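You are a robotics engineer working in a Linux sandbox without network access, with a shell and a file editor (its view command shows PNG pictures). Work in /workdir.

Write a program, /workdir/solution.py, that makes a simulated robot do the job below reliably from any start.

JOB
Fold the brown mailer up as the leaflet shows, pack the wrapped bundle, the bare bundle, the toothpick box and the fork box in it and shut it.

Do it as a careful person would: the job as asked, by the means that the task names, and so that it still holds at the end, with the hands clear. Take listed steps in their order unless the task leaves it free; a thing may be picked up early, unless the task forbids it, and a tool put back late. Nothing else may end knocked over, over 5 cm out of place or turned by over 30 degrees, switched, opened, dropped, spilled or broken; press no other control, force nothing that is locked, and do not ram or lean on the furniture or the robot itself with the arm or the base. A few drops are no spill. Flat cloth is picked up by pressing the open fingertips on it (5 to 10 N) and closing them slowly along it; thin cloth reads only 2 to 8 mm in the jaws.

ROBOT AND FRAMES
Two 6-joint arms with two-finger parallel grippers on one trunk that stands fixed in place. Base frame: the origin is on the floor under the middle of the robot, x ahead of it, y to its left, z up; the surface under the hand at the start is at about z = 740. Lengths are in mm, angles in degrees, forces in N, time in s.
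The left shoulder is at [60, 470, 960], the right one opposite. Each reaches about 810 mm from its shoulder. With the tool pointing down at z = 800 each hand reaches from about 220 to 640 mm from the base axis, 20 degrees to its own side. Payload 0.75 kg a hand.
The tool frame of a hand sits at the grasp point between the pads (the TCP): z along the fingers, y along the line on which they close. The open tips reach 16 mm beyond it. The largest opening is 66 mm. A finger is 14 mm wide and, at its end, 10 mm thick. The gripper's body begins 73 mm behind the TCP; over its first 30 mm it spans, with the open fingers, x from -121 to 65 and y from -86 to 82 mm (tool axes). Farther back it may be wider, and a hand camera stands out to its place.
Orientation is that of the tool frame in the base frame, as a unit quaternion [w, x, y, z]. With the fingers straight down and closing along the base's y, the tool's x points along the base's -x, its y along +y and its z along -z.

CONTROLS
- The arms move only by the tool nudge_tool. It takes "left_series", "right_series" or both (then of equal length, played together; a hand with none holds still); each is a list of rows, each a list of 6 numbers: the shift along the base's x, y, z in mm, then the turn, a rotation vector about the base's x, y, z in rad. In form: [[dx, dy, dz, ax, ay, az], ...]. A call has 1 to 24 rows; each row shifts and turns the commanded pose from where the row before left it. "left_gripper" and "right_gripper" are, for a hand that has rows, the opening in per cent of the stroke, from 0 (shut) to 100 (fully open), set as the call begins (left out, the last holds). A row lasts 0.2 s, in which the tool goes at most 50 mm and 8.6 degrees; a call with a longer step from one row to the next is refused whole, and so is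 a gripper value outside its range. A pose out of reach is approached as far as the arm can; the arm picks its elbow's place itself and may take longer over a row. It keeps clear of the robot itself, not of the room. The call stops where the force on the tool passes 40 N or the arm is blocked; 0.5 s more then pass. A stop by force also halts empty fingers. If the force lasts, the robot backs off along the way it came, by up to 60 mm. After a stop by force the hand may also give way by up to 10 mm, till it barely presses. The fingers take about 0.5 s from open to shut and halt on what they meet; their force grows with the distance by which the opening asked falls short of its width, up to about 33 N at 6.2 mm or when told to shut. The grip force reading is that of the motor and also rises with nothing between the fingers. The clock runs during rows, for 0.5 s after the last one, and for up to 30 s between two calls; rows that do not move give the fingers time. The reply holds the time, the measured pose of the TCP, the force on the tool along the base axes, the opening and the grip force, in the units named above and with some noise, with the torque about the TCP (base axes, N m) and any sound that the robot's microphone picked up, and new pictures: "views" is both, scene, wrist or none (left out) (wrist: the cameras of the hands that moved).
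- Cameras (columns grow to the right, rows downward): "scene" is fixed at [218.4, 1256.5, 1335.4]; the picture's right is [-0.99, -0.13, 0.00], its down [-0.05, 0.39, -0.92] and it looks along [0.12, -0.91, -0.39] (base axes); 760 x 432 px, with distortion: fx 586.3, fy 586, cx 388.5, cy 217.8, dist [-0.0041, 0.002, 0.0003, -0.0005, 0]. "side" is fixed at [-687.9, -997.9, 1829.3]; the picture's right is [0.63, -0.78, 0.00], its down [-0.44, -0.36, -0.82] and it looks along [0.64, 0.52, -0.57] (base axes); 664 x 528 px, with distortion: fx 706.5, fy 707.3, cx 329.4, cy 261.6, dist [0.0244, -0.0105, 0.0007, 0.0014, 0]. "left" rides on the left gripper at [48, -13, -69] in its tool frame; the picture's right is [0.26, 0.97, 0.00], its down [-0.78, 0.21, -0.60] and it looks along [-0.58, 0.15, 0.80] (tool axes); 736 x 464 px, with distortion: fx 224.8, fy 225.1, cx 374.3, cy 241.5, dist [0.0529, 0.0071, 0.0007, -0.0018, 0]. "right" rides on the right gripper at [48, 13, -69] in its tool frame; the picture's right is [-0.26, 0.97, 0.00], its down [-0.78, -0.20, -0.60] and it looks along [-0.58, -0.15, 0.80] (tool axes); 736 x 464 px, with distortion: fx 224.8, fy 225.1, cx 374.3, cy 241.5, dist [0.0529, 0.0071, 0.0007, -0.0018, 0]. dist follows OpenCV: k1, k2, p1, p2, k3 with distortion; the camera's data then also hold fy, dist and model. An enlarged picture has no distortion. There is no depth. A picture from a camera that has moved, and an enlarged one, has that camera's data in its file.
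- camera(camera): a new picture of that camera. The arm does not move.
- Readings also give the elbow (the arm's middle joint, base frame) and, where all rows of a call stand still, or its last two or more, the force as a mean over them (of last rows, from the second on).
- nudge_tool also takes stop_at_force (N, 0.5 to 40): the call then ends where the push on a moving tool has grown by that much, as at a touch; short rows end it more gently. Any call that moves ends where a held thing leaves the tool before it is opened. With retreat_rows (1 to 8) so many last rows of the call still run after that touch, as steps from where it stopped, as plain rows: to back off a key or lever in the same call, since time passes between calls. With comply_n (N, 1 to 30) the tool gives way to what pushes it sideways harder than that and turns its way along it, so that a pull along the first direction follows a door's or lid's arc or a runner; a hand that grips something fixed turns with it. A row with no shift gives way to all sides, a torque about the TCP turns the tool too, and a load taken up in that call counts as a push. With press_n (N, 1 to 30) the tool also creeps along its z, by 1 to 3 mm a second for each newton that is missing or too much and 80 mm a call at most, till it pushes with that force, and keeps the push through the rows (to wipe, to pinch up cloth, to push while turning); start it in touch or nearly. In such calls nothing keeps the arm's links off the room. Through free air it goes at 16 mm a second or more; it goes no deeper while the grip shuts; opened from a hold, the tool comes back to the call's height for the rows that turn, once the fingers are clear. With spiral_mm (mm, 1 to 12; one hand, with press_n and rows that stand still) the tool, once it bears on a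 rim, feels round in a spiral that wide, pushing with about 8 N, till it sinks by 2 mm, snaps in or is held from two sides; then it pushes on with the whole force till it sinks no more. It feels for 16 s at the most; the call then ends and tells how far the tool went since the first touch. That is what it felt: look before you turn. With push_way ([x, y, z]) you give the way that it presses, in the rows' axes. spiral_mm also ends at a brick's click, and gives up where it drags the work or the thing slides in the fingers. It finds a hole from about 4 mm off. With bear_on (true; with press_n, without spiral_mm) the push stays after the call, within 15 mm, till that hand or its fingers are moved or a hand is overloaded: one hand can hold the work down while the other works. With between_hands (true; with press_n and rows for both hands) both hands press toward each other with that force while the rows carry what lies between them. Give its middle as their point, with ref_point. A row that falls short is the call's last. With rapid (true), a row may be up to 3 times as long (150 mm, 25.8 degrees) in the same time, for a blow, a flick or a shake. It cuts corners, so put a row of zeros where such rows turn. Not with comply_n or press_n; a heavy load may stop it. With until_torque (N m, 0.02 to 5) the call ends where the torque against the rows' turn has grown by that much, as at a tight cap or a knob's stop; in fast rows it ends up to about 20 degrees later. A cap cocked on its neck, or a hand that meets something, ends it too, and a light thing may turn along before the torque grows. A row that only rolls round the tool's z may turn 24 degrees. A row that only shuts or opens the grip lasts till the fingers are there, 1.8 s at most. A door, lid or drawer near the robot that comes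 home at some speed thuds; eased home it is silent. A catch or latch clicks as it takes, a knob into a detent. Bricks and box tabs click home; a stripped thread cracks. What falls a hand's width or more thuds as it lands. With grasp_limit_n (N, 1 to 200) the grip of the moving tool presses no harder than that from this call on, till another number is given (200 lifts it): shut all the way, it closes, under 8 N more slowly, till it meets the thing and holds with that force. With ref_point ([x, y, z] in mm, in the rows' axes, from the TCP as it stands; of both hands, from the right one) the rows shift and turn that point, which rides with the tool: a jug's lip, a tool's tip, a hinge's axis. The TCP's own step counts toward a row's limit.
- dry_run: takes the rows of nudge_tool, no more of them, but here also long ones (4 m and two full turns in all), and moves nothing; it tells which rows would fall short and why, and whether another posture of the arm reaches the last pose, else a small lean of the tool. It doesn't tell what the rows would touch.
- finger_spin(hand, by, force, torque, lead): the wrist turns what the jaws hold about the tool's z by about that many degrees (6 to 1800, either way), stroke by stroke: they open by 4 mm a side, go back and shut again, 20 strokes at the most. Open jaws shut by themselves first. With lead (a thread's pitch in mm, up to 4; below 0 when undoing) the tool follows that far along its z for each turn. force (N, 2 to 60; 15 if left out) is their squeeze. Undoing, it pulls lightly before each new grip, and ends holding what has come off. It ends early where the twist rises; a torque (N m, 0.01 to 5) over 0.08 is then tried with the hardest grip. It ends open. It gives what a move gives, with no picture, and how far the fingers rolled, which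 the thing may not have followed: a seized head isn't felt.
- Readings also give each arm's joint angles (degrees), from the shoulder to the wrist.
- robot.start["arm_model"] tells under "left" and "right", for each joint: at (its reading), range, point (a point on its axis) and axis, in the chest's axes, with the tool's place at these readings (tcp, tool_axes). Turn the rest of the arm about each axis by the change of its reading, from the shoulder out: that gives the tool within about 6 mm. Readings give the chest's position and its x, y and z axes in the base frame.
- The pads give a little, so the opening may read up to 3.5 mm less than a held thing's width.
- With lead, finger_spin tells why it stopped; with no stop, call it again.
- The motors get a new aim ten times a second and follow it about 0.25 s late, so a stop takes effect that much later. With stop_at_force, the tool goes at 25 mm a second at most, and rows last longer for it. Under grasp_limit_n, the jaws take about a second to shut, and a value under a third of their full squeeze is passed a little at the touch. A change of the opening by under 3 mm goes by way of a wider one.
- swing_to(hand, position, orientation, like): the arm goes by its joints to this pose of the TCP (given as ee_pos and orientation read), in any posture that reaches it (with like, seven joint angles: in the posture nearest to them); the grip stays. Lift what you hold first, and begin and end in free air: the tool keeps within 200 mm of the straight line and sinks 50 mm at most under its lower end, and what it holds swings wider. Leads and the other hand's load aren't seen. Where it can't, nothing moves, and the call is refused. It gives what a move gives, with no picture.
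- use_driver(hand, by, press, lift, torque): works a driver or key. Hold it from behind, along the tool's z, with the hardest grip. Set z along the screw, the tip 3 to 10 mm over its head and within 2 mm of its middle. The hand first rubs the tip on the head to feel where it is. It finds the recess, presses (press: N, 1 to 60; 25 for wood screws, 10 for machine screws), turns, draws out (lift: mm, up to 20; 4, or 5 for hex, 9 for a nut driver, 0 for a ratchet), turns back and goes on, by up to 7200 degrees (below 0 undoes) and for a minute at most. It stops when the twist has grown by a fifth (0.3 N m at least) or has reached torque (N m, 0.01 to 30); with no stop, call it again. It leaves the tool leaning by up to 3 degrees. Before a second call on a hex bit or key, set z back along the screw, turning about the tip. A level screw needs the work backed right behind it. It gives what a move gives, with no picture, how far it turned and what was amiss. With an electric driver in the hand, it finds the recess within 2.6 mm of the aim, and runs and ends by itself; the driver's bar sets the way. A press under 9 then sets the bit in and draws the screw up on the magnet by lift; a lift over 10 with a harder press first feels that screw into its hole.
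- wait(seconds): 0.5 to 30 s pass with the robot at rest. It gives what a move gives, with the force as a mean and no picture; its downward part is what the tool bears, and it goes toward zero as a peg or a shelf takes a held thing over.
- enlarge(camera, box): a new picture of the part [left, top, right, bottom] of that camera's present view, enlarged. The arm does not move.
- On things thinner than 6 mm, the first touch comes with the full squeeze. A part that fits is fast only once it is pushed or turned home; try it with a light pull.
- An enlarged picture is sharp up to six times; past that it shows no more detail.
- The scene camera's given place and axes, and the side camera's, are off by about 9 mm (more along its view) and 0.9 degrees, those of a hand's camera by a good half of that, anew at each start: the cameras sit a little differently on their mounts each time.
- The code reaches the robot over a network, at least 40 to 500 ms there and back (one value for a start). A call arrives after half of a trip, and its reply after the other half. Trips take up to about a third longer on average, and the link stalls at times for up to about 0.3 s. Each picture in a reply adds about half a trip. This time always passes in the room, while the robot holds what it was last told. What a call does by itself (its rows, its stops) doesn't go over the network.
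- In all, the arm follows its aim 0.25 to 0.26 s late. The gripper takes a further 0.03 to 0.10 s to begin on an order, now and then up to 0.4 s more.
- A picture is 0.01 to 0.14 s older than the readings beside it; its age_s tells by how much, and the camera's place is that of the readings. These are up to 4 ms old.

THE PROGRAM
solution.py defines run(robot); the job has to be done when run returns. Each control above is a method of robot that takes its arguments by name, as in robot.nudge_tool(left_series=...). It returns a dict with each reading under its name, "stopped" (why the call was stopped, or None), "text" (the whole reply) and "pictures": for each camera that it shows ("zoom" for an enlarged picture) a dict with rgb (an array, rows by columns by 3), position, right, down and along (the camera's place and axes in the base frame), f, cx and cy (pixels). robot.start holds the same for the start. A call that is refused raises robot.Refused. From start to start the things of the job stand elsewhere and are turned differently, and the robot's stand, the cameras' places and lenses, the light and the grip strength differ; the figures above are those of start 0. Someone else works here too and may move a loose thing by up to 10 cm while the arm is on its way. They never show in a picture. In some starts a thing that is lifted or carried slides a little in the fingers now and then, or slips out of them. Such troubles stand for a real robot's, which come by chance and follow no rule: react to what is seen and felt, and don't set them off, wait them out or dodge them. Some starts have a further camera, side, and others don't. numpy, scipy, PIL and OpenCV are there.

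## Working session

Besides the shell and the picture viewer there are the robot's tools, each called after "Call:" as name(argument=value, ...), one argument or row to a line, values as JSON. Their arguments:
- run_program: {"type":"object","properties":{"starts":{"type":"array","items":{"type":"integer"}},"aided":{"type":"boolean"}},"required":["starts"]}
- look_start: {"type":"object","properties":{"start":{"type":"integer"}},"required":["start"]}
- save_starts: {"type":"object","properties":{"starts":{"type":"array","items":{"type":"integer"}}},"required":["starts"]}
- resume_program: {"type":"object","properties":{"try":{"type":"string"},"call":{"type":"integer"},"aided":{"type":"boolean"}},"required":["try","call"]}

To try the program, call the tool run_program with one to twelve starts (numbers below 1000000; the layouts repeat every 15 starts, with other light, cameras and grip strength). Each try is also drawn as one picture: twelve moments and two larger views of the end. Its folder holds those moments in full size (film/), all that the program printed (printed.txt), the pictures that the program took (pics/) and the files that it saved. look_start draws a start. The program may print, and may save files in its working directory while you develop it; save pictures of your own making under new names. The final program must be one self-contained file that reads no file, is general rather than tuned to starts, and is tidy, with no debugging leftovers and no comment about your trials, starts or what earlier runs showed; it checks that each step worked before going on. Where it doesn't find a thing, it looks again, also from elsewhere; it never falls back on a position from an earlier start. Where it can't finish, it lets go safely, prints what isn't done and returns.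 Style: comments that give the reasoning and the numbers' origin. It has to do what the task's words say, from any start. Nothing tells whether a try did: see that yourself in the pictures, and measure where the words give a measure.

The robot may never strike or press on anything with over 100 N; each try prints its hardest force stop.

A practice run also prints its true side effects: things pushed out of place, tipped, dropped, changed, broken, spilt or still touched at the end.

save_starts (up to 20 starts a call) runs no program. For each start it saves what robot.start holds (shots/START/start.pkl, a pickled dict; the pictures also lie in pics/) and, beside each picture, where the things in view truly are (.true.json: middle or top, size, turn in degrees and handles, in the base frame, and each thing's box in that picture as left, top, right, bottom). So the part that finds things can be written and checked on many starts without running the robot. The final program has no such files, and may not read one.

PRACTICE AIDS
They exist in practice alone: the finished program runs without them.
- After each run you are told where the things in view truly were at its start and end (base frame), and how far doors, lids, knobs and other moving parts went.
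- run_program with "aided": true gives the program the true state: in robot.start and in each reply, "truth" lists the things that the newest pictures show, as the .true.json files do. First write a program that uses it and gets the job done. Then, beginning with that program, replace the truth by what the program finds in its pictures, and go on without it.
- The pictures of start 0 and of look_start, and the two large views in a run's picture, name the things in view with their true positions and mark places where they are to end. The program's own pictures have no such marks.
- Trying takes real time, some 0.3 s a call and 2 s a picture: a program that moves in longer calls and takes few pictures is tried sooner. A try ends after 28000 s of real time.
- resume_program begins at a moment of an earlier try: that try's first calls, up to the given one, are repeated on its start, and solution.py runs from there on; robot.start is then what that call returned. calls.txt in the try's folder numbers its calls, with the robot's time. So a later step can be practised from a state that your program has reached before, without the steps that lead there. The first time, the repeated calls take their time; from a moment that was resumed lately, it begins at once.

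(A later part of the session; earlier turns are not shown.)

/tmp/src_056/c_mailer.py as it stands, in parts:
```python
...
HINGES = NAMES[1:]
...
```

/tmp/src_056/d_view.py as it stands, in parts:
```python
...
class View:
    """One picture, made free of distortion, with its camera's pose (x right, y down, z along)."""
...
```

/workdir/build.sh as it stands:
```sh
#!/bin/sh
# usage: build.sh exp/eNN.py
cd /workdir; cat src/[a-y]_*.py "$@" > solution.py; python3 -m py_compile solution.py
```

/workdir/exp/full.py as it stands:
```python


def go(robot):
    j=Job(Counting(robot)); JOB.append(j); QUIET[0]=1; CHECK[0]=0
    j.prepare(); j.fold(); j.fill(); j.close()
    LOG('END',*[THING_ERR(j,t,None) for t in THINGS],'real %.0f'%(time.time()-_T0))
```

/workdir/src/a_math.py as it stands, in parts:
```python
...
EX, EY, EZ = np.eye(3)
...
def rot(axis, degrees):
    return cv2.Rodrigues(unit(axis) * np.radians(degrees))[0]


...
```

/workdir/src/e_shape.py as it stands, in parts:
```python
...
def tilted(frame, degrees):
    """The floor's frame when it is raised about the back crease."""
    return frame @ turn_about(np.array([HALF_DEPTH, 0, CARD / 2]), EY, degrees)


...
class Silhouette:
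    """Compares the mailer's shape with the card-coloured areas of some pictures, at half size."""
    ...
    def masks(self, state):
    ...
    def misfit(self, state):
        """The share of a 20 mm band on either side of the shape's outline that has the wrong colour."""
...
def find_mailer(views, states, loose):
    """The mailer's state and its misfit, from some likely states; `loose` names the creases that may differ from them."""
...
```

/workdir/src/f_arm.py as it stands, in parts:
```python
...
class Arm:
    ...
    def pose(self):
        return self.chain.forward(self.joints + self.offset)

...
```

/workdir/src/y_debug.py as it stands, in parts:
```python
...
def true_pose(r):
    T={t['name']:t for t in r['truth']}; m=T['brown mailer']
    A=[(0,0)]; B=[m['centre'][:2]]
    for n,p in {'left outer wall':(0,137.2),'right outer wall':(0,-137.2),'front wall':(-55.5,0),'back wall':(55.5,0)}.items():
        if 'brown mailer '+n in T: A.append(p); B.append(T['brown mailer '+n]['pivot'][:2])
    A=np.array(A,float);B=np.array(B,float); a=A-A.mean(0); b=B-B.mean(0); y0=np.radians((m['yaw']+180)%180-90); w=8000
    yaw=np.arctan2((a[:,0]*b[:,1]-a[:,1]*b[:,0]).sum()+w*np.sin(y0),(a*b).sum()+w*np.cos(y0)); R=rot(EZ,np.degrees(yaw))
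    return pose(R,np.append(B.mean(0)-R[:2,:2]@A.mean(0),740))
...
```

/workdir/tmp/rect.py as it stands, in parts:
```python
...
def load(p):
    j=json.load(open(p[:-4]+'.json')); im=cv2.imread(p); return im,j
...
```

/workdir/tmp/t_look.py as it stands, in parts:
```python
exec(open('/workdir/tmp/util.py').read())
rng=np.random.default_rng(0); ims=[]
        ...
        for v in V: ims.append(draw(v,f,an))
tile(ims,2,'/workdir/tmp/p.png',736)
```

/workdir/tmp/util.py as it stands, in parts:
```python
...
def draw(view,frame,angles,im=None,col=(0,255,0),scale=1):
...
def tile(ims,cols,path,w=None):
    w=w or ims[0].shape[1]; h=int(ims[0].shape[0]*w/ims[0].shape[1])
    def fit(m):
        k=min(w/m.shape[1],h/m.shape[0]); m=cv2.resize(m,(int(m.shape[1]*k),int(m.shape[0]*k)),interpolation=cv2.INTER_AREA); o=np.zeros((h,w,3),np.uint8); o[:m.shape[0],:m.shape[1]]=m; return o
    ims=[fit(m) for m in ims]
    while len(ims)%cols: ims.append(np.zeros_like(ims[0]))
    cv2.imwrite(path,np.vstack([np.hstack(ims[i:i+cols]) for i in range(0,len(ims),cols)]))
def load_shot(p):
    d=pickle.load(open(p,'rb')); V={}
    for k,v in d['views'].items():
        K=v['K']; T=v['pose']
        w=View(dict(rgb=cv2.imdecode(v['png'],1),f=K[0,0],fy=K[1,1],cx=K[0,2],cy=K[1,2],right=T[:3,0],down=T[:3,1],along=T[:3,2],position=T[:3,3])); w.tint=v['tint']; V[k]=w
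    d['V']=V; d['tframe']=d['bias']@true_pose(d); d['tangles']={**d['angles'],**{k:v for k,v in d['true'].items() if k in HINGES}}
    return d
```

```bash
cd /workdir; grep NEAR tmp/d10.txt | cut -c1-200 | head -12; ./build.sh exp/full.py
```

```text
  NEAR fold_long_walls:fold_front_wall:96 #33 L pad/back 0@2/19
  NEAR fold_long_walls:fold_front_wall:99 #35 R cube/right front ear 3@9/10
  NEAR fold_long_walls:fold_front_wall:100 #36 R cube/right front ear 4@0/15
  NEAR fold_long_walls:fold_back_wall:117 #40 L d405/table 23@37/38
  NEAR fold_long_walls:fold_back_wall:121 #42 L d405/table 23@0/5
  NEAR <lambda>:fold_ears:36 #73 L rail/table 24@4/5
  NEAR <lambda>:fold_ears:36 #93 R rail/table 25@4/5
  NEAR pack:put:81 #201 L rail/front 5@10/11
  NEAR shut:set_backstop:69 #298 R d405/table 22@8/9
  NEAR shut:close_lid:117 #318 L cube/tuck 2@9/10
  NEAR shut:close_lid:117 #319 L cube/tuck 0@2/6
  NEAR shut:close_lid:117 #320 L rail/tuck 0@5/7; L cube/tuck 0@0/7
```

Call:
run_program(
  starts=[201,205,202,207],
  aided=true,
)

```text
start 201: the program ran to its end; ended at 459 s after 134 calls; force stops 0; side effects: none; picture: runs/073_start201/film.png
truly, at the start (base frame, mm): brown mailer middle [370.0, -15.0, 741.0], turned -79.0 degrees; wrapped bundle middle [433.0, 307.0, 750.0], turned -77.0 degrees; brown mailer inside top [374.0, -14.0, 743.0], turned -79.0 degrees; bare bundle middle [471.0, -327.0, 750.0], turned -90.0 degrees; toothpick box middle [322.0, 421.0, 750.0], turned 29.0 degrees; fork box middle [468.0, -399.0, 750.0], turned -18.0 degrees; brown mailer right outer wall middle [403.0, -178.0, 741.0], turned to 0.0 degrees (shut 90.0, open 0.0); brown mailer right wall top middle [409.0, -209.0, 741.0], turned to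 0.0 degrees (shut 90.0, open 0.0); brown mailer right front ear middle [321.0, -187.0, 741.0], turned to -0.0 degrees (shut 90.0, open 0.0); brown mailer right back ear middle [483.0, -154.0, 741.0], turned to 0.0 degrees (shut 90.0, open 0.0); brown mailer right inner wall middle [416.0, -240.0, 741.0], turned to 0.0 degrees (shut 90.0, open 0.0); brown mailer front wall middle [288.0, -32.0, 741.0], turned to -0.0 degrees (shut 90.0, open 0.0); brown mailer back wall middle [453.0, 2.0, 741.0], turned to -0.0 degrees (shut 90.0, open 0.0); brown mailer right lid wing middle [563.0, -126.0, 741.0], turned to 0.0 degrees (shut 90.0, open 0.0); brown mailer left outer wall middle [337.0, 148.0, 741.0], turned to 0.0 degrees (shut 90.0, open 0.0); brown mailer left wall top middle [331.0, 179.0, 741.0], turned to 0.0 degrees (shut 90.0, open 0.0)
truly, at the end (base frame, mm): brown mailer middle [344.0, -36.0, 769.0], turned -90.0 degrees; wrapped bundle middle [433.0, 307.0, 750.0], turned -77.0 degrees; brown mailer inside top [349.0, -36.0, 769.0], turned -90.0 degrees; bare bundle middle [471.0, -327.0, 750.0], turned -90.0 degrees; toothpick box middle [322.0, 421.0, 750.0], turned 29.0 degrees; fork box middle [468.0, -399.0, 750.0], turned -18.0 degrees; brown mailer right front ear middle [300.0, -194.0, 824.0], turned to 1.1 degrees (shut 90.0, open 0.0); brown mailer left front ear middle [299.0, 123.0, 824.0], turned to -0.0 degrees (shut 90.0, open 0.0); brown mailer right outer wall middle [345.0, -202.0, 770.0], turned to 0.4 degrees (shut 90.0, open 0.0); brown mailer left outer wall middle [344.0, 130.0, 770.0], turned to 0.1 degrees (shut 90.0, open 0.0); brown mailer left wall top middle [344.0, 162.0, 770.0], turned to -0.1 degrees (shut 90.0, open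 0.0); brown mailer right wall top middle [345.0, -234.0, 770.0], turned to -0.0 degrees (shut 90.0, open 0.0); brown mailer front wall middle [300.0, -36.0, 825.0], turned to 67.1 degrees (shut 90.0, open 0.0); brown mailer left inner wall middle [344.0, 193.0, 770.0], turned to -0.0 degrees (shut 90.0, open 0.0); brown mailer right inner wall middle [345.0, -265.0, 770.0], turned to -0.0 degrees (shut 90.0, open 0.0); brown mailer right back ear middle [420.0, -194.0, 742.0], turned to -0.0 degrees (shut 90.0, open 0.0)
truly, parts that move: brown mailer right outer wall turns from 90 (shut) to 0 (open) degrees: 0 at the start, 0 to 0.9 on the way, 0.4 at the end; brown mailer right wall top turns from 90 (shut) to 0 (open) degrees: 0 at the start, -0.1 to 0 on the way, -0 at the end; brown mailer right front ear turns from 90 (shut) to 0 (open) degrees: -0 at the start, -0 to 1.1 on the way, 1.1 at the end; brown mailer right back ear turns from 90 (shut) to 0 (open) degrees: 0 at the start, 0 to 0.1 on the way, -0 at the end; brown mailer right inner wall turns from 90 (shut) to 0 (open) degrees: 0 at the start, 0 to 0 on the way, -0 at the end; brown mailer front wall turns from 90 (shut) to 0 (open) degrees: -0 at the start, -0 to 130.9 on the way, 67.1 at the end; brown mailer back wall turns from 90 (shut) to 0 (open) degrees: -0 at the start, -0 to 64.2 on the way, 29.9 at the end; brown mailer right lid wing turns from 90 (shut) to 0 (open) degrees: 0 at the start, 0 to 0.1 on the way, 0 at the end

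start 205: the program ran to its end; ended at 474 s after 172 calls; force stops 0; side effects: sample box lid is still touched; sample box flap is still touched; picture: runs/073_start205/film.png
truly, at the start (base frame, mm): brown mailer middle [389.0, 60.0, 741.0], turned -104.0 degrees; wrapped bundle middle [438.0, 356.0, 750.0], turned -86.0 degrees; brown mailer inside top [393.0, 59.0, 743.0], turned -104.0 degrees; bare bundle middle [535.0, -312.0, 750.0], turned -96.0 degrees; toothpick box middle [331.0, 457.0, 750.0], turned -25.0 degrees; fork box middle [341.0, -411.0, 750.0], turned 4.0 degrees; brown mailer right wall top middle [343.0, -132.0, 741.0], turned to 0.0 degrees (shut 90.0, open 0.0); brown mailer right outer wall middle [350.0, -101.0, 741.0], turned to 0.0 degrees (shut 90.0, open 0.0); brown mailer right inner wall middle [335.0, -162.0, 741.0], turned to 0.0 degrees (shut 90.0, open 0.0); brown mailer right front ear middle [271.0, -74.0, 741.0], turned to -0.0 degrees (shut 90.0, open 0.0); brown mailer right back ear middle [432.0, -113.0, 741.0], turned to 0.0 degrees (shut 90.0, open 0.0); brown mailer left front ear middle [345.0, 234.0, 741.0], turned to -0.0 degrees (shut 90.0, open 0.0); brown mailer front wall middle [307.0, 80.0, 741.0], turned to -0.0 degrees (shut 90.0, open 0.0); brown mailer right lid wing middle [517.0, -122.0, 741.0], turned to 0.0 degrees (shut 90.0, open 0.0); brown mailer left outer wall middle [428.0, 222.0, 741.0], turned to 0.0 degrees (shut 90.0, open 0.0); brown mailer left wall top middle [435.0, 253.0, 741.0], turned to 0.0 degrees (shut 90.0, open 0.0)
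truly, at the end (base frame, mm): brown mailer middle [327.0, 62.0, 746.0], turned -86.0 degrees; wrapped bundle middle [438.0, 356.0, 750.0], turned -86.0 degrees; brown mailer inside top [331.0, 62.0, 747.0], turned -86.0 degrees; bare bundle middle [535.0, -312.0, 750.0], turned -96.0 degrees; toothpick box middle [331.0, 457.0, 750.0], turned -25.0 degrees; fork box middle [341.0, -411.0, 750.0], turned 4.0 degrees; brown mailer left lid wing middle [300.0, 207.0, 836.0], turned to 0.2 degrees (shut 90.0, open 0.0); brown mailer tuck flap middle [258.0, 57.0, 894.0], turned to -0.3 degrees (shut 90.0, open 0.0); brown mailer left front ear middle [246.0, 215.0, 765.0], turned to -0.0 degrees (shut 90.0, open 0.0); brown mailer lid middle [311.0, 61.0, 835.0], turned to 5.4 degrees (shut 90.0, open 0.0); brown mailer left back ear middle [354.0, 223.0, 771.0], turned to 0.1 degrees (shut 90.0, open 0.0); brown mailer left outer wall middle [315.0, 228.0, 746.0], turned to 0.4 degrees (shut 90.0, open 0.0); brown mailer right inner wall middle [343.0, -167.0, 746.0], turned to -0.1 degrees (shut 90.0, open 0.0); brown mailer right lid wing middle [321.0, -86.0, 836.0], turned to 0.1 degrees (shut 90.0, open 0.0); brown mailer front wall middle [257.0, 57.0, 766.0], turned to 63.1 degrees (shut 90.0, open 0.0); brown mailer left wall top middle [312.0, 259.0, 746.0], turned to -0.0 degrees (shut 90.0, open 0.0)
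truly, parts that move: brown mailer right wall top turns from 90 (shut) to 0 (open) degrees: 0 at the start, -0.1 to 0 on the way, -0.1 at the end; brown mailer right outer wall turns from 90 (shut) to 0 (open) degrees: 0 at the start, 0 to 1 on the way, 0.2 at the end; brown mailer right inner wall turns from 90 (shut) to 0 (open) degrees: 0 at the start, -0.1 to 0 on the way, -0.1 at the end; brown mailer right front ear turns from 90 (shut) to 0 (open) degrees: -0 at the start, -1.4 to -0 on the way, -1.3 at the end; brown mailer right back ear turns from 90 (shut) to 0 (open) degrees: 0 at the start, 0 to 0.1 on the way, 0.1 at the end; brown mailer left front ear turns from 90 (shut) to 0 (open) degrees: -0 at the start, -0 to -0 on the way, -0 at the end; brown mailer front wall turns from 90 (shut) to 0 (open) degrees: -0 at the start, -0 to 131.1 on the way, 63.1 at the end; brown mailer right lid wing turns from 90 (shut) to 0 (open) degrees: 0 at the start, 0 to 0.2 on the way, 0.1 at the end

start 202: the program ran to its end; ended at 301 s after 118 calls; force stops 0; side effects: none; picture: runs/073_start202/film.png
truly, at the start (base frame, mm): brown mailer middle [409.0, 1.0, 741.0], turned -89.0 degrees; wrapped bundle middle [488.0, 278.0, 750.0], turned -105.0 degrees; brown mailer inside top [413.0, 1.0, 743.0], turned -89.0 degrees; bare bundle middle [414.0, -310.0, 750.0], turned -84.0 degrees; toothpick box middle [399.0, 434.0, 750.0], turned -28.0 degrees; fork box middle [407.0, -387.0, 750.0], turned 22.0 degrees; brown mailer left outer wall middle [408.0, 167.0, 741.0], turned to 0.0 degrees (shut 90.0, open 0.0); brown mailer left wall top middle [407.0, 199.0, 741.0], turned to 0.0 degrees (shut 90.0, open 0.0); brown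 mailer left front ear middle [325.0, 158.0, 741.0], turned to -0.0 degrees (shut 90.0, open 0.0); brown mailer left back ear middle [490.0, 160.0, 741.0], turned to 0.0 degrees (shut 90.0, open 0.0); brown mailer left inner wall middle [407.0, 230.0, 741.0], turned to 0.0 degrees (shut 90.0, open 0.0); brown mailer front wall middle [325.0, 0.0, 741.0], turned to -0.0 degrees (shut 90.0, open 0.0); brown mailer back wall middle [493.0, 2.0, 741.0], turned to -0.0 degrees (shut 90.0, open 0.0); brown mailer right wall top middle [411.0, -197.0, 741.0], turned to 0.0 degrees (shut 90.0, open 0.0); brown mailer right front ear middle [328.0, -158.0, 741.0], turned to -0.0 degrees (shut 90.0, open 0.0); brown mailer right outer wall middle [411.0, -165.0, 741.0], turned to 0.0 degrees (shut 90.0, open 0.0)
truly, at the end (base frame, mm): brown mailer middle [389.0, 9.0, 773.0], turned -90.0 degrees; wrapped bundle middle [488.0, 278.0, 750.0], turned -105.0 degrees; brown mailer inside top [393.0, 9.0, 772.0], turned -90.0 degrees; bare bundle middle [414.0, -310.0, 750.0], turned -84.0 degrees; toothpick box middle [399.0, 434.0, 750.0], turned -28.0 degrees; fork box middle [407.0, -387.0, 750.0], turned 22.0 degrees; brown mailer left front ear middle [319.0, 167.0, 819.0], turned to -0.0 degrees (shut 90.0, open 0.0); brown mailer right front ear middle [322.0, -150.0, 819.0], turned to -0.0 degrees (shut 90.0, open 0.0); brown mailer left outer wall middle [388.0, 175.0, 773.0], turned to 0.2 degrees (shut 90.0, open 0.0); brown mailer right outer wall middle [390.0, -157.0, 773.0], turned to 0.1 degrees (shut 90.0, open 0.0); brown mailer left wall top middle [387.0, 207.0, 773.0], turned to -0.0 degrees (shut 90.0, open 0.0); brown mailer right wall top middle [391.0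, -189.0, 773.0], turned to -0.0 degrees (shut 90.0, open 0.0); brown mailer left inner wall middle [387.0, 238.0, 773.0], turned to -0.0 degrees (shut 90.0, open 0.0); brown mailer right inner wall middle [391.0, -220.0, 773.0], turned to -0.0 degrees (shut 90.0, open 0.0); brown mailer front wall middle [319.0, 9.0, 820.0], turned to 1.3 degrees (shut 90.0, open 0.0); brown mailer left back ear middle [461.0, 168.0, 742.0], turned to 0.1 degrees (shut 90.0, open 0.0)
truly, parts that move: brown mailer left outer wall turns from 90 (shut) to 0 (open) degrees: 0 at the start, 0 to 0.2 on the way, 0.2 at the end; brown mailer left wall top turns from 90 (shut) to 0 (open) degrees: 0 at the start, 0 to 0 on the way, -0 at the end; brown mailer left front ear turns from 90 (shut) to 0 (open) degrees: -0 at the start, -0 to -0 on the way, -0 at the end; brown mailer left back ear turns from 90 (shut) to 0 (open) degrees: 0 at the start, 0 to 0.2 on the way, 0.1 at the end; brown mailer left inner wall turns from 90 (shut) to 0 (open) degrees: 0 at the start, 0 to 0 on the way, -0 at the end; brown mailer front wall turns from 90 (shut) to 0 (open) degrees: -0 at the start, -0 to 5.6 on the way, 1.3 at the end; brown mailer back wall turns from 90 (shut) to 0 (open) degrees: -0 at the start, -0 to 64.8 on the way, 33.1 at the end; brown mailer right wall top turns from 90 (shut) to 0 (open) degrees: 0 at the start, 0 to 0 on the way, -0 at the end

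start 207: the program ran to its end; ended at 353 s after 118 calls; force stops 0; side effects: none; picture: runs/073_start207/film.png
truly, at the start (base frame, mm): brown mailer middle [355.0, 32.0, 741.0], turned -105.0 degrees; wrapped bundle middle [401.0, 352.0, 750.0], turned -95.0 degrees; brown mailer inside top [358.0, 31.0, 743.0], turned -105.0 degrees; bare bundle middle [521.0, -320.0, 750.0], turned -86.0 degrees; toothpick box middle [345.0, 469.0, 750.0], turned -34.0 degrees; fork box middle [434.0, -434.0, 750.0], turned -26.0 degrees; brown mailer left outer wall middle [398.0, 192.0, 741.0], turned to 0.0 degrees (shut 90.0, open 0.0); brown mailer left wall top middle [407.0, 223.0, 741.0], turned to 0.0 degrees (shut 90.0, open 0.0); brown mailer left front ear middle [317.0, 207.0, 741.0], turned to -0.0 degrees (shut 90.0, open 0.0); brown mailer left inner wall middle [415.0, 253.0, 741.0], turned to 0.0 degrees (shut 90.0, open 0.0); brown mailer left back ear middle [476.0, 163.0, 741.0], turned to 0.0 degrees (shut 90.0, open 0.0); brown mailer front wall middle [274.0, 54.0, 741.0], turned to -0.0 degrees (shut 90.0, open 0.0); brown mailer back wall middle [436.0, 10.0, 741.0], turned to -0.0 degrees (shut 90.0, open 0.0); brown mailer left lid wing middle [555.0, 130.0, 741.0], turned to 0.0 degrees (shut 90.0, open 0.0); brown mailer right outer wall middle [311.0, -128.0, 741.0], turned to 0.0 degrees (shut 90.0, open 0.0); brown mailer right wall top middle [303.0, -159.0, 741.0], turned to 0.0 degrees (shut 90.0, open 0.0)
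truly, at the end (base frame, mm): brown mailer middle [393.0, 33.0, 774.0], turned -90.0 degrees; wrapped bundle middle [401.0, 352.0, 750.0], turned -95.0 degrees; brown mailer inside top [398.0, 33.0, 773.0], turned -90.0 degrees; bare bundle middle [521.0, -320.0, 750.0], turned -86.0 degrees; toothpick box middle [345.0, 469.0, 750.0], turned -34.0 degrees; fork box middle [434.0, -434.0, 750.0], turned -26.0 degrees; brown mailer left front ear middle [327.0, 192.0, 822.0], turned to 0.0 degrees (shut 90.0, open 0.0); brown mailer right front ear middle [325.0, -125.0, 822.0], turned to -0.0 degrees (shut 90.0, open 0.0); brown mailer left outer wall middle [395.0, 199.0, 774.0], turned to 0.3 degrees (shut 90.0, open 0.0); brown mailer right outer wall middle [392.0, -133.0, 774.0], turned to 0.2 degrees (shut 90.0, open 0.0); brown mailer left wall top middle [395.0, 231.0, 774.0], turned to -0.0 degrees (shut 90.0, open 0.0); brown mailer right wall top middle [392.0, -165.0, 774.0], turned to -0.0 degrees (shut 90.0, open 0.0); brown mailer left inner wall middle [395.0, 262.0, 774.0], turned to -0.0 degrees (shut 90.0, open 0.0); brown mailer front wall middle [325.0, 34.0, 822.0], turned to 1.4 degrees (shut 90.0, open 0.0); brown mailer right inner wall middle [392.0, -196.0, 774.0], turned to -0.0 degrees (shut 90.0, open 0.0); brown mailer left back ear middle [467.0, 191.0, 742.0], turned to 0.2 degrees (shut 90.0, open 0.0)
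truly, parts that move: brown mailer left outer wall turns from 90 (shut) to 0 (open) degrees: 0 at the start, 0 to 0.3 on the way, 0.3 at the end; brown mailer left wall top turns from 90 (shut) to 0 (open) degrees: 0 at the start, 0 to 0 on the way, -0 at the end; brown mailer left front ear turns from 90 (shut) to 0 (open) degrees: -0 at the start, -0 to -0 on the way, 0 at the end; brown mailer left inner wall turns from 90 (shut) to 0 (open) degrees: 0 at the start, 0 to 0 on the way, -0 at the end; brown mailer left back ear turns from 90 (shut) to 0 (open) degrees: 0 at the start, 0 to 0.3 on the way, 0.2 at the end; brown mailer front wall turns from 90 (shut) to 0 (open) degrees: -0 at the start, -0 to 5.7 on the way, 1.4 at the end; brown mailer back wall turns from 90 (shut) to 0 (open) degrees: -0 at the start, -0 to 67 on the way, 34.5 at the end; brown mailer left lid wing turns from 90 (shut) to 0 (open) degrees: 0 at the start, 0 to 0.3 on the way, 0.3 at the end
```

```bash
cd /workdir; for d in runs/073_*; do echo $d; tail -4 $d/log.txt | cut -c1-250; grep -A12 Traceback $d/printed.txt | tail -5; done
```

```text
runs/073_start201
LOOK #133 0.042 [341.4 -33.7] 0.4 front=66/67 back=30/30 | front=67 Louter=0 | 344,-36,769/0/30
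CK 133 real 544
TROUBLE could not fold the front and back walls
SNAP 1 trouble  L [0.1 4.0 -3.4] op65.9 R [1.1 0.1 -0.3] op65.7
runs/073_start202
LOOK #117 0.096 [388.6 12.2] 0.5 front=0/1 back=33/33 | 
CK 117 real 364
TROUBLE could not fold the front and back walls
SNAP 1 trouble  L [-2.4 2.3 -3.2] op65.9 R [0.7 -1.4 0.0] op65.7
runs/073_start205
HALT an arm fell short
  #171 t=474.0 L [-66.9 137.7 136.9] err [-39.7 -115.2 21.9] F [5 -5 1] op 12.1 R [-61.9 -260.7 127.5] err [-0.1 -0.3 0.2] F [5 5 -3] lid=5 tuck=-0 | 327,62,746/4/4 left hand out of reach, approached as far as the arm can: row 4 (row 4: the arm would
TROUBLE an arm fell short
SNAP 1 trouble  L [0.0 0.0 0.0] op12.1 R [0.0 0.0 0.0] op0.2
runs/073_start207
LOOK #117 0.112 [382.8 31.3] -0.3 front=16/1 back=29/34 | 
CK 117 real 387
TROUBLE could not fold the front and back walls
SNAP 1 trouble  L [-2.2 4.1 -2.5] op66.1 R [0.6 1.0 0.6] op65.6
```

```bash
cd /workdir; for s in 201 202; do echo == $s; cut -c1-330 runs/073_start$s/log.txt; done
```

```text
== 201
survey 12 [2.1 1.3 1.4 1.5 1.5 1.9 1.8 1.4 2.7 1.3 2.4 1.8] [373.6 -13.6] 11.70 [-0.3 0.5 -0.3 -1.2 0.3 2.3] [0.2 0.3 -0.3 -0.3 -0.9 -2.8] [-1.9 3.3 -9.1 -0.4 -0.5 0.3]
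bias [3.6 1.6] 0.39
CK 19 real 45
STEP line up the mailer t=26
LOOK #28 0.002 [386.0 -3.2] -0.2 err [0.4 0.2] -0.3 | | 382,-5,742/0/0
CK 28 real 66
STEP fold the front and back walls t=44
lift -0.58 1.08 2.38 front=3 back=10 | 387,-4,751/0/10
lift -0.58 1.08 4.57 front=6 back=21 lid=1 | 391,-4,763/0/22
LOOK #54 0.093 [390.4 0.5] 0.4 back=33/33 rock=34/-99 | front=1 back=33 | 396,-4,772/0/33
pinch 2.80 front=26 back=28 Louter=1 | 392,-4,768/0/28
LOOK #69 0.125 [362.2 3.9] 4.0 err [-0.9 4.7] -0.2 front=80/77 back=28/31 | front=77 back=31 | 360,-2,744/4/2
HALT the lid is not where it can be gripped
LOOK #78 0.042 [339.4 -17.9] 0.5 front=69/66 back=31/31 | Rfront_ear=1 front=66 | 344,-20,770/0/31
CK 78 real 304
STEP fold the front and back walls t=237
LOOK #86 0.166 [339.9 -10.0] 0.4 err [0.9 8.6] -0.1 front=66/66 back=27/30 | lid=-0 | 335,-20,741/0/0
HALT the lid is not where it can be gripped
LOOK #97 0.208 [374.9 -13.3] 0.8 front=49/66 back=5/30 | | 344,-20,770/0/31
LOOK #101 0.023 [341.0 -18.5] 0.5 front=58/66 back=30/30 | 
CK 101 real 393
STEP fold the front and back walls t=318
LOOK #108 0.003 [339.9 -17.6] 0.5 front=60/66 back=31/31 rock=31/-99 | | 344,-20,771/0/31
pinch 2.50 front=61 back=29 | 344,-20,769/0/30
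LOOK #123 0.187 [367.3 -10.5] 3.2 err [3.8 8.8] -1.2 front=78/79 back=26/30 | front=79 back=30 | 361,-21,744/4/1
HALT the lid is not where it can be gripped
LOOK #133 0.042 [341.4 -33.7] 0.4 front=66/67 back=30/30 | front=67 Louter=0 | 344,-36,769/0/30
CK 133 real 544
TROUBLE could not fold the front and back walls
SNAP 1 trouble  L [0.1 4.0 -3.4] op65.9 R [1.1 0.1 -0.3] op65.7
== 202
survey 11 [1.3 1.0 1.2 0.7 1.2 1.4 2.3 1.3 1.3 1.1 1.1] [417.5 3.3] 0.65 [-0.6 0.2 -0.4 0.5 -1.0 2.4] [-1.2 -0.3 0.1 4.0 -2.5 0.8] [6.3 8.0 -2.0 -0.2 -0.1 -0.4]
bias [8.3 2.5] 0.13
CK 19 real 43
STEP line up the mailer t=24
LOOK #28 0.003 [383.8 12.9] 0.0 err [-0.1 -0.2] 0.1 | | 376,11,742/0/0
CK 28 real 64
STEP fold the front and back walls t=42
lift -0.12 1.07 21.44 front=1 | 377,13,742/0/0
lift -0.55 0.45 21.32 
lift -2.40 0.25 22.41 | 376,13,742/0/0
lift -2.35 -0.04 1.23 front=3 back=9 | 378,12,751/0/9
lift -2.35 -0.04 3.60 front=6 back=20 lid=2 | 381,12,764/0/22
LOOK #72 0.120 [386.3 15.7] 0.8 back=25/34 rock=25/-99 | front=1 back=34 lid=1 | 387,12,773/0/34
HALT the front edge has not stayed up
LOOK #81 0.094 [385.9 14.2] 0.5 front=9/1 back=31/34 | 
CK 81 real 222
STEP fold the front and back walls t=178
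LOOK #88 0.117 [387.7 13.6] 0.9 front=9/1 back=24/33 rock=25/-99 | | 388,10,773/0/34
HALT the front edge has not stayed up
LOOK #97 0.130 [387.7 12.2] 0.6 front=22/1 back=26/33 | | 389,10,773/0/34
LOOK #101 0.052 [387.3 12.0] 0.6 front=11/1 back=30/33 | 
CK 101 real 305
STEP fold the front and back walls t=242
LOOK #108 0.120 [388.5 13.1] 0.9 front=11/1 back=24/33 rock=25/-99 | | 389,9,773/0/34
HALT the front edge has not stayed up
LOOK #117 0.096 [388.6 12.2] 0.5 front=0/1 back=33/33 | 
CK 117 real 364
TROUBLE could not fold the front and back walls
SNAP 1 trouble  L [-2.4 2.3 -3.2] op65.9 R [0.7 -1.4 0.0] op65.7
```

```bash
cd /workdir; for s in 205 207; do echo == $s; cut -c1-400 runs/073_start$s/log.txt | head -24; done; cut -c1-300 runs/034_start4/log.txt | tail -32
```

```text
== 205
survey 11 [0.9 0.8 1.9 1.9 1.1 1.7 1.1 1.2 2.0 1.3 0.8] [390.8 62.9] -13.45 [-0.2 -0.1 0.2 -0.6 -0.1 0.9] [-0.8 0.1 -0.2 2.6 -0.3 0.3] [-5.6 1.4 3.5 -0.5 0.4 0.5]
bias [1.8 2.6] 0.10
CK 19 real 46
STEP line up the mailer t=27
LOOK #28 0.001 [382.8 56.7] -1.0 err [0.4 -0.6] -0.0 | | 381,55,742/-1/0
CK 28 real 69
STEP fold the front and back walls t=46
lift -1.86 0.91 20.27 front=1 | 382,58,741/-1/0
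lift -1.74 0.20 20.28 | 381,57,742/-1/0
lift -1.75 -0.23 20.40 
lift -1.64 -0.85 20.34 
lift -1.74 -0.54 21.14 | 382,57,741/-1/0
HALT an edge keeps slipping off the finger
LOOK #80 0.002 [383.5 58.6] -0.8 err [-0.2 -0.5] -0.0 front=-1/1 back=1/-0 | | 382,57,742/-1/0
CK 80 real 193
STEP fold the front and back walls t=162
lift -1.65 0.63 21.26 | 383,59,742/-1/0
lift -1.61 -0.34 20.30 | 382,58,741/-1/0
lift -0.92 -0.34 20.56 
lift -1.63 -0.08 0.72 front=2 back=9 | 383,58,750/-1/9
lift -1.63 -0.08 4.50 front=6 back=21 lid=1 | 387,58,764/-1/22
LOOK #124 0.110 [385.8 61.7] -0.3 back=34/34 rock=34/-99 | front=1 back=34 | 392,58,773/-1/34
pinch 2.80 front=25 back=29 | 390,58,769/-1/29
LOOK #139 0.181 [361.1 68.3] 4.0 err [2.1 5.9] -0.4 front=81/78 back=27/32 | front=78 back=32 | 358,60,743/4/1
== 207
survey 12 [1.0 1.9 1.2 1.1 2.0 1.2 1.6 1.7 2.0 3.0 2.1 1.5] [353.6 30.5] -15.26 [-0.2 0.1 -0.2 0.7 0.8 -0.9] [0.8 0.5 -0.3 -2.9 0.6 1.6] [2.7 -1.3 -10.6 0.3 -0.8 -0.4]
bias [-1.2 -1.9] -0.10
CK 19 real 46
STEP line up the mailer t=31
LOOK #28 0.003 [363.8 25.1] -9.7 err [1.2 0.0] 0.1 | | 364,27,742/-10/0
CK 28 real 70
STEP line up the mailer t=52
LOOK #37 0.003 [382.0 29.8] -0.1 err [0.7 -0.0] 0.2 | | 383,32,742/0/0
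CK 37 real 90
STEP fold the front and back walls t=70
lift -1.93 -0.14 1.44 front=2 back=8 | 386,33,750/0/9
lift -1.93 -0.14 5.18 front=6 back=21 lid=2 | 389,33,764/0/22
LOOK #63 0.147 [382.9 33.1] 0.0 back=32/32 rock=32/-99 | front=1 back=32 | 394,33,772/0/33
HALT the front edge has not stayed up
LOOK #72 0.170 [405.2 31.7] -0.2 err [10.3 1.0] 0.2 front=56/1 back=-1/32 | lid=1
LOOK #76 0.070 [384.2 30.6] -0.2 front=16/1 back=28/32 | 
CK 76 real 222
STEP fold the front and back walls t=191
LOOK #92 0.134 [381.7 32.3] 0.1 front=15/1 back=27/35 rock=28/-99 | back=35 | 393,34,774/0/35
HALT the front edge has not stayed up
LOOK #101 0.112 [383.1 31.2] -0.3 front=20/1 back=28/35 | | 394,33,774/0/35
CK 101 real 330
STEP fold the front and back walls t=286
LOOK #108 0.142 [382.6 32.9] -0.4 front=21/1 back=26/34 rock=27/-99 | | 393,33,774/0/35
pinch 2.80 back=25.9 lid=1.0 front=26.1 Router=0.7 Llid_wing=0.3 Louter=0.8 | 387,54,766/-9/26
PEEK moved [-1.6 -0.4] -0.1 front=79.7 Router=0.6 Rback_ear=0.4 back=31.5 | 359,58,743/4/1
CHECKPOINT B call 39 real 101
tuck_flap=-3.4 Rlid_wing=0.4 lid=7.5 front=77.6 | 359,57,741/3/0
PEEK moved [2.2 -0.9] -0.3 tuck_flap=-1.4 Rlid_wing=0.4 lid=1.3 Louter=0.7 | 362,57,741/4/0
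SNAP 1 C tuck_flap=-1.4 Rlid_wing=0.4 lid=1.3 Louter=0.7 | 362,57,741/4/0 L [2.2 -1.8 0.3] op49.8 R [-2.1 -2.4 3.2] op0.1
CHECKPOINT C call 61 real 221
```

```bash
cd /workdir; python3 - <<'EOF'
s=open('tmp/util.py').read()
a=s.index('def load_shot')
s=s[:a]+'''def load_shot(p):
    d=pickle.load(open(p,'rb')); V=[]
    for v in d['views']:
        K=v['K']; T=v['pose']
        w=View(dict(rgb=cv2.imdecode(v['png'],1),f=K[0,0],fy=K[1,1],cx=K[0,2],cy=K[1,2],right=T[:3,0],down=T[:3,1],along=T[:3,2],position=T[:3,3])); w.tint=v['tint']; V.append(w)
    d['V']=V; d['tangles']={**d['states'][0][1],**{k:v for k,v in d['true'].items() if k in HINGES}}
    m=[t for t in (d['truth'] or []) if t['name']=='brown mailer']
    if m:
        m=m[0]; rock=m['tilt']; d['tangles']['rock']=rock
        if rock>3:
            R=rot(EZ,(m['yaw']+180)%180-90); d['tframe']=d['bias']@pose(R,np.append(m['centre'][:2],740))@pose(p=(-55.5*(1-np.cos(np.radians(rock))),0,0))
        else: d['tframe']=d['bias']@true_pose(d)
    return d
def drawst(v,st,**k): return draw(v,tilted(st[0],st[1]['rock']),st[1],**k)
'''
open('tmp/util.py','w').write(s)
EOF
cat > tmp/v_shot.py <<'EOF'
exec(open('/workdir/tmp/util.py').read())
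ims=[]
for a in sys.argv[1:]:
    r,n=a.split(':'); d=load_shot(glob.glob('/workdir/runs/%s/shot_%03d.pkl'%(r.replace('_','_start'),int(n)))[0]); V=d['V']; P=[v.pose for v in V]
    S=Silhouette(V,d['states'][0][0]); T=(d['tframe'],d['tangles']); print(a,'truth misfit %.3f'%S.misfit(T))
    st,mis=find_mailer(V,d['states'],d['loose']); print(mis,{k:round(v) for k,v in st[1].items() if abs(v-d['tangles'][k])>3})
    for v,p,(m,_) in zip(V,P,S.maps):
        im=drawst(v,st,col=(0,0,255)); v.pose=p; im=drawst(v,T,im=im)
        ims.append(im)
tile(ims,2 if len(ims)<=6 else 3,'/workdir/tmp/p.png',736 if len(ims)<=6 else 520)
EOF
python3 tmp/v_shot.py 073_202:72 073_201:69 073_207:63
```

```text
073_202:72 truth misfit 0.140
0.1195141664055342 {'back': 25, 'rock': 25}
073_201:69 truth misfit 0.157
0.12516168003889971 {}
073_207:63 truth misfit 0.141
0.14657068387890473 {'front': -2}
```

View /workdir/tmp/p.png

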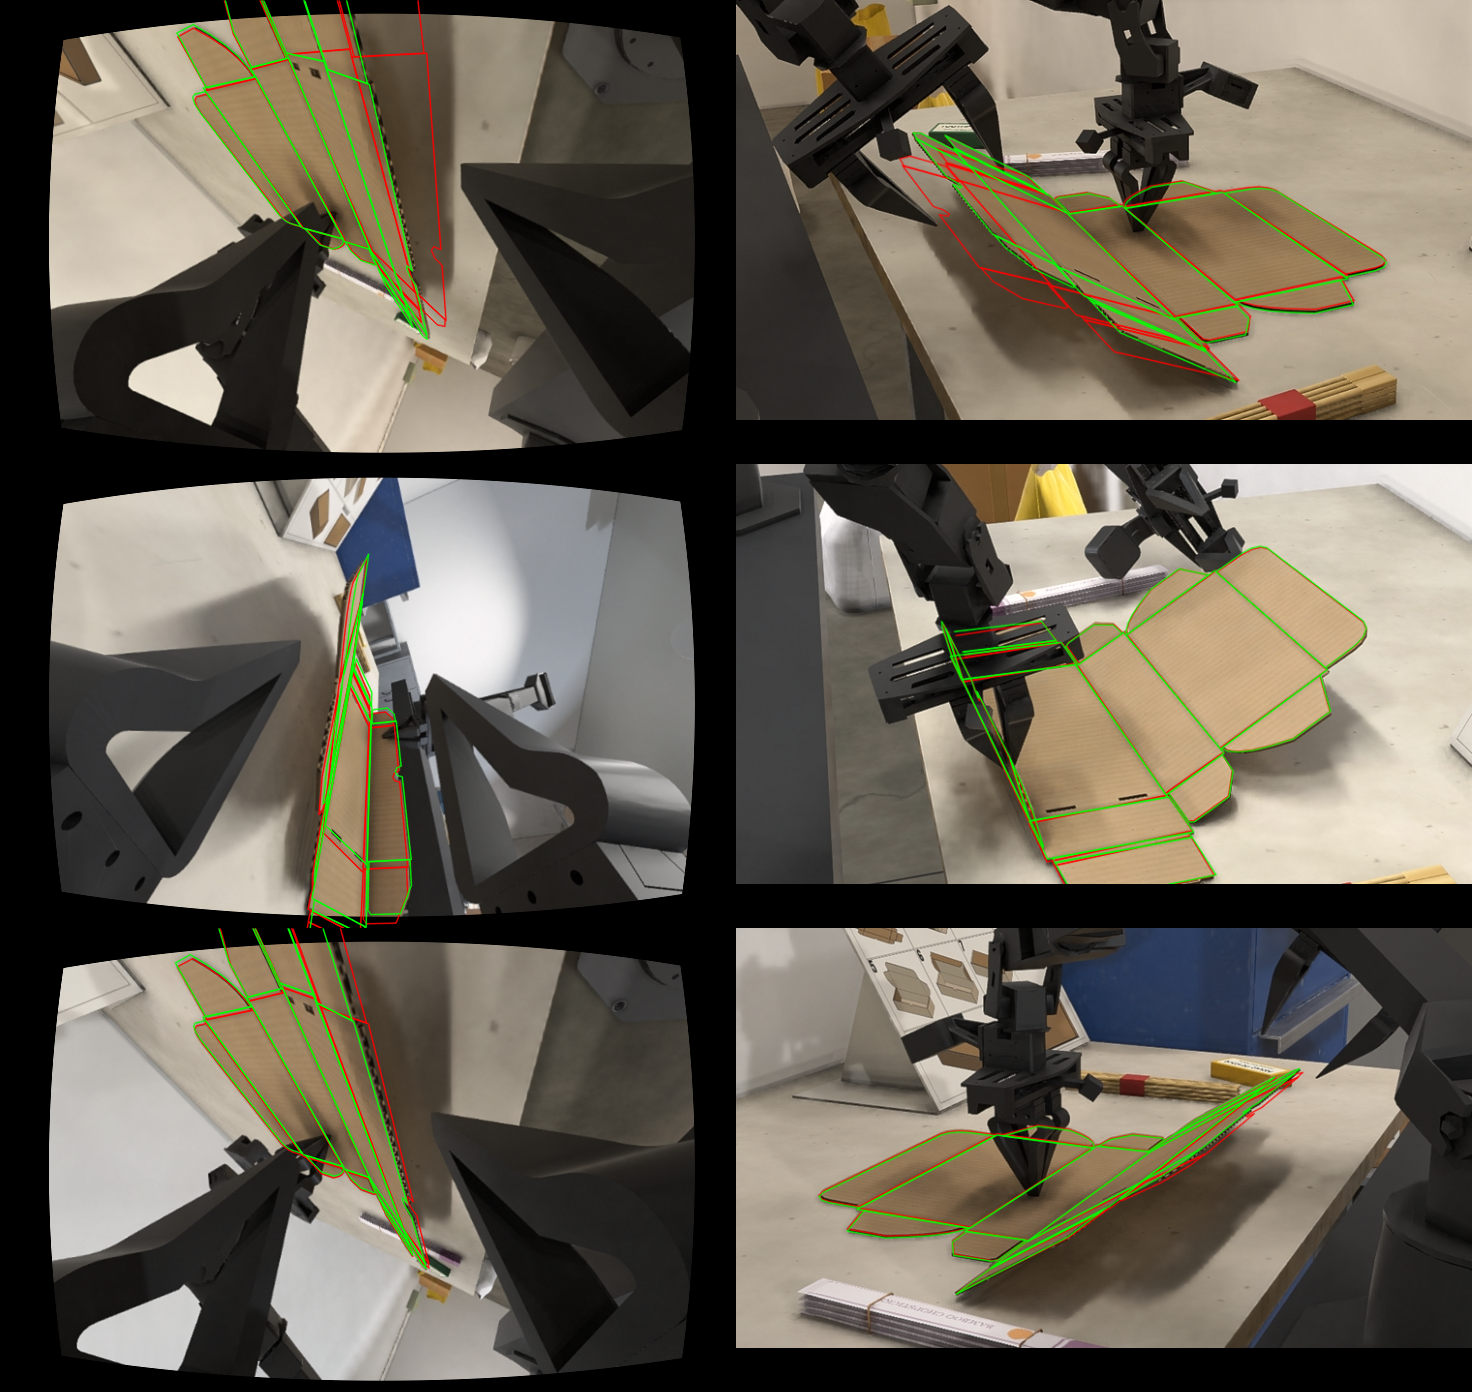

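```bash
cd /workdir; cat > tmp/stat.py <<'EOF'
exec(open('/workdir/tmp/util.py').read())
H={}
for p in sorted(glob.glob('/workdir/runs/073_*/shot_*')):
    d=load_shot(p)
    if 'tframe' not in d: continue
    S=Silhouette(d['V'],d['tframe'])
    for v,m,(c,size) in zip(d['V'],S.masks((d['tframe'],d['tangles'])),S.maps):
        depth=(cv2.distanceTransform(m,cv2.DIST_L2,3)-cv2.distanceTransform(1-m,cv2.DIST_L2,3))*size
        w=v.warm[::2,::2]-v.tint[0]; l=v.light[::2,::2]-v.dark-1.15; g=v.green[::2,::2]-v.tint[1]
        for k,sel in (('in',depth>7),('out',(depth<-8)&(depth>-45))):
            key=(p.split('/')[3][-3:],v.K[0,0]>400,k)
            H[key]=H.get(key,0)+np.histogram2d(l[sel],w[sel],[np.linspace(-2.6,0.4,76),np.linspace(-0.3,1.0,66)])[0]
ims=[]
for sc in (False,True):
  for s in ('201','202','205','207'):
    a,b=[np.clip(np.log10(H[s,sc,k]+1)/3.5,0,1)[::-1] for k in ('in','out')]
    im=cv2.resize((255*np.dstack([b,0.5*(a+b),a])).astype(np.uint8),None,fx=5,fy=5,interpolation=0)
    for w in (0,0.2,0.4,0.6): x=int((w+.3)/1.3*325); cv2.line(im,(x,0),(x,375),(90,90,90),1); cv2.putText(im,str(w),(x,370),0,.4,(255,255,255))
    for l in (0,-.5,-1,-1.5,-2): y=int((0.4-l)/3*375); cv2.line(im,(0,y),(325,y),(90,90,90),1); cv2.putText(im,str(l),(0,y),0,.4,(255,255,255))
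    ims.append(im)
tile(ims,4,'/workdir/tmp/p.png')
EOF
python3 tmp/stat.py
```

```text
(no output)
```

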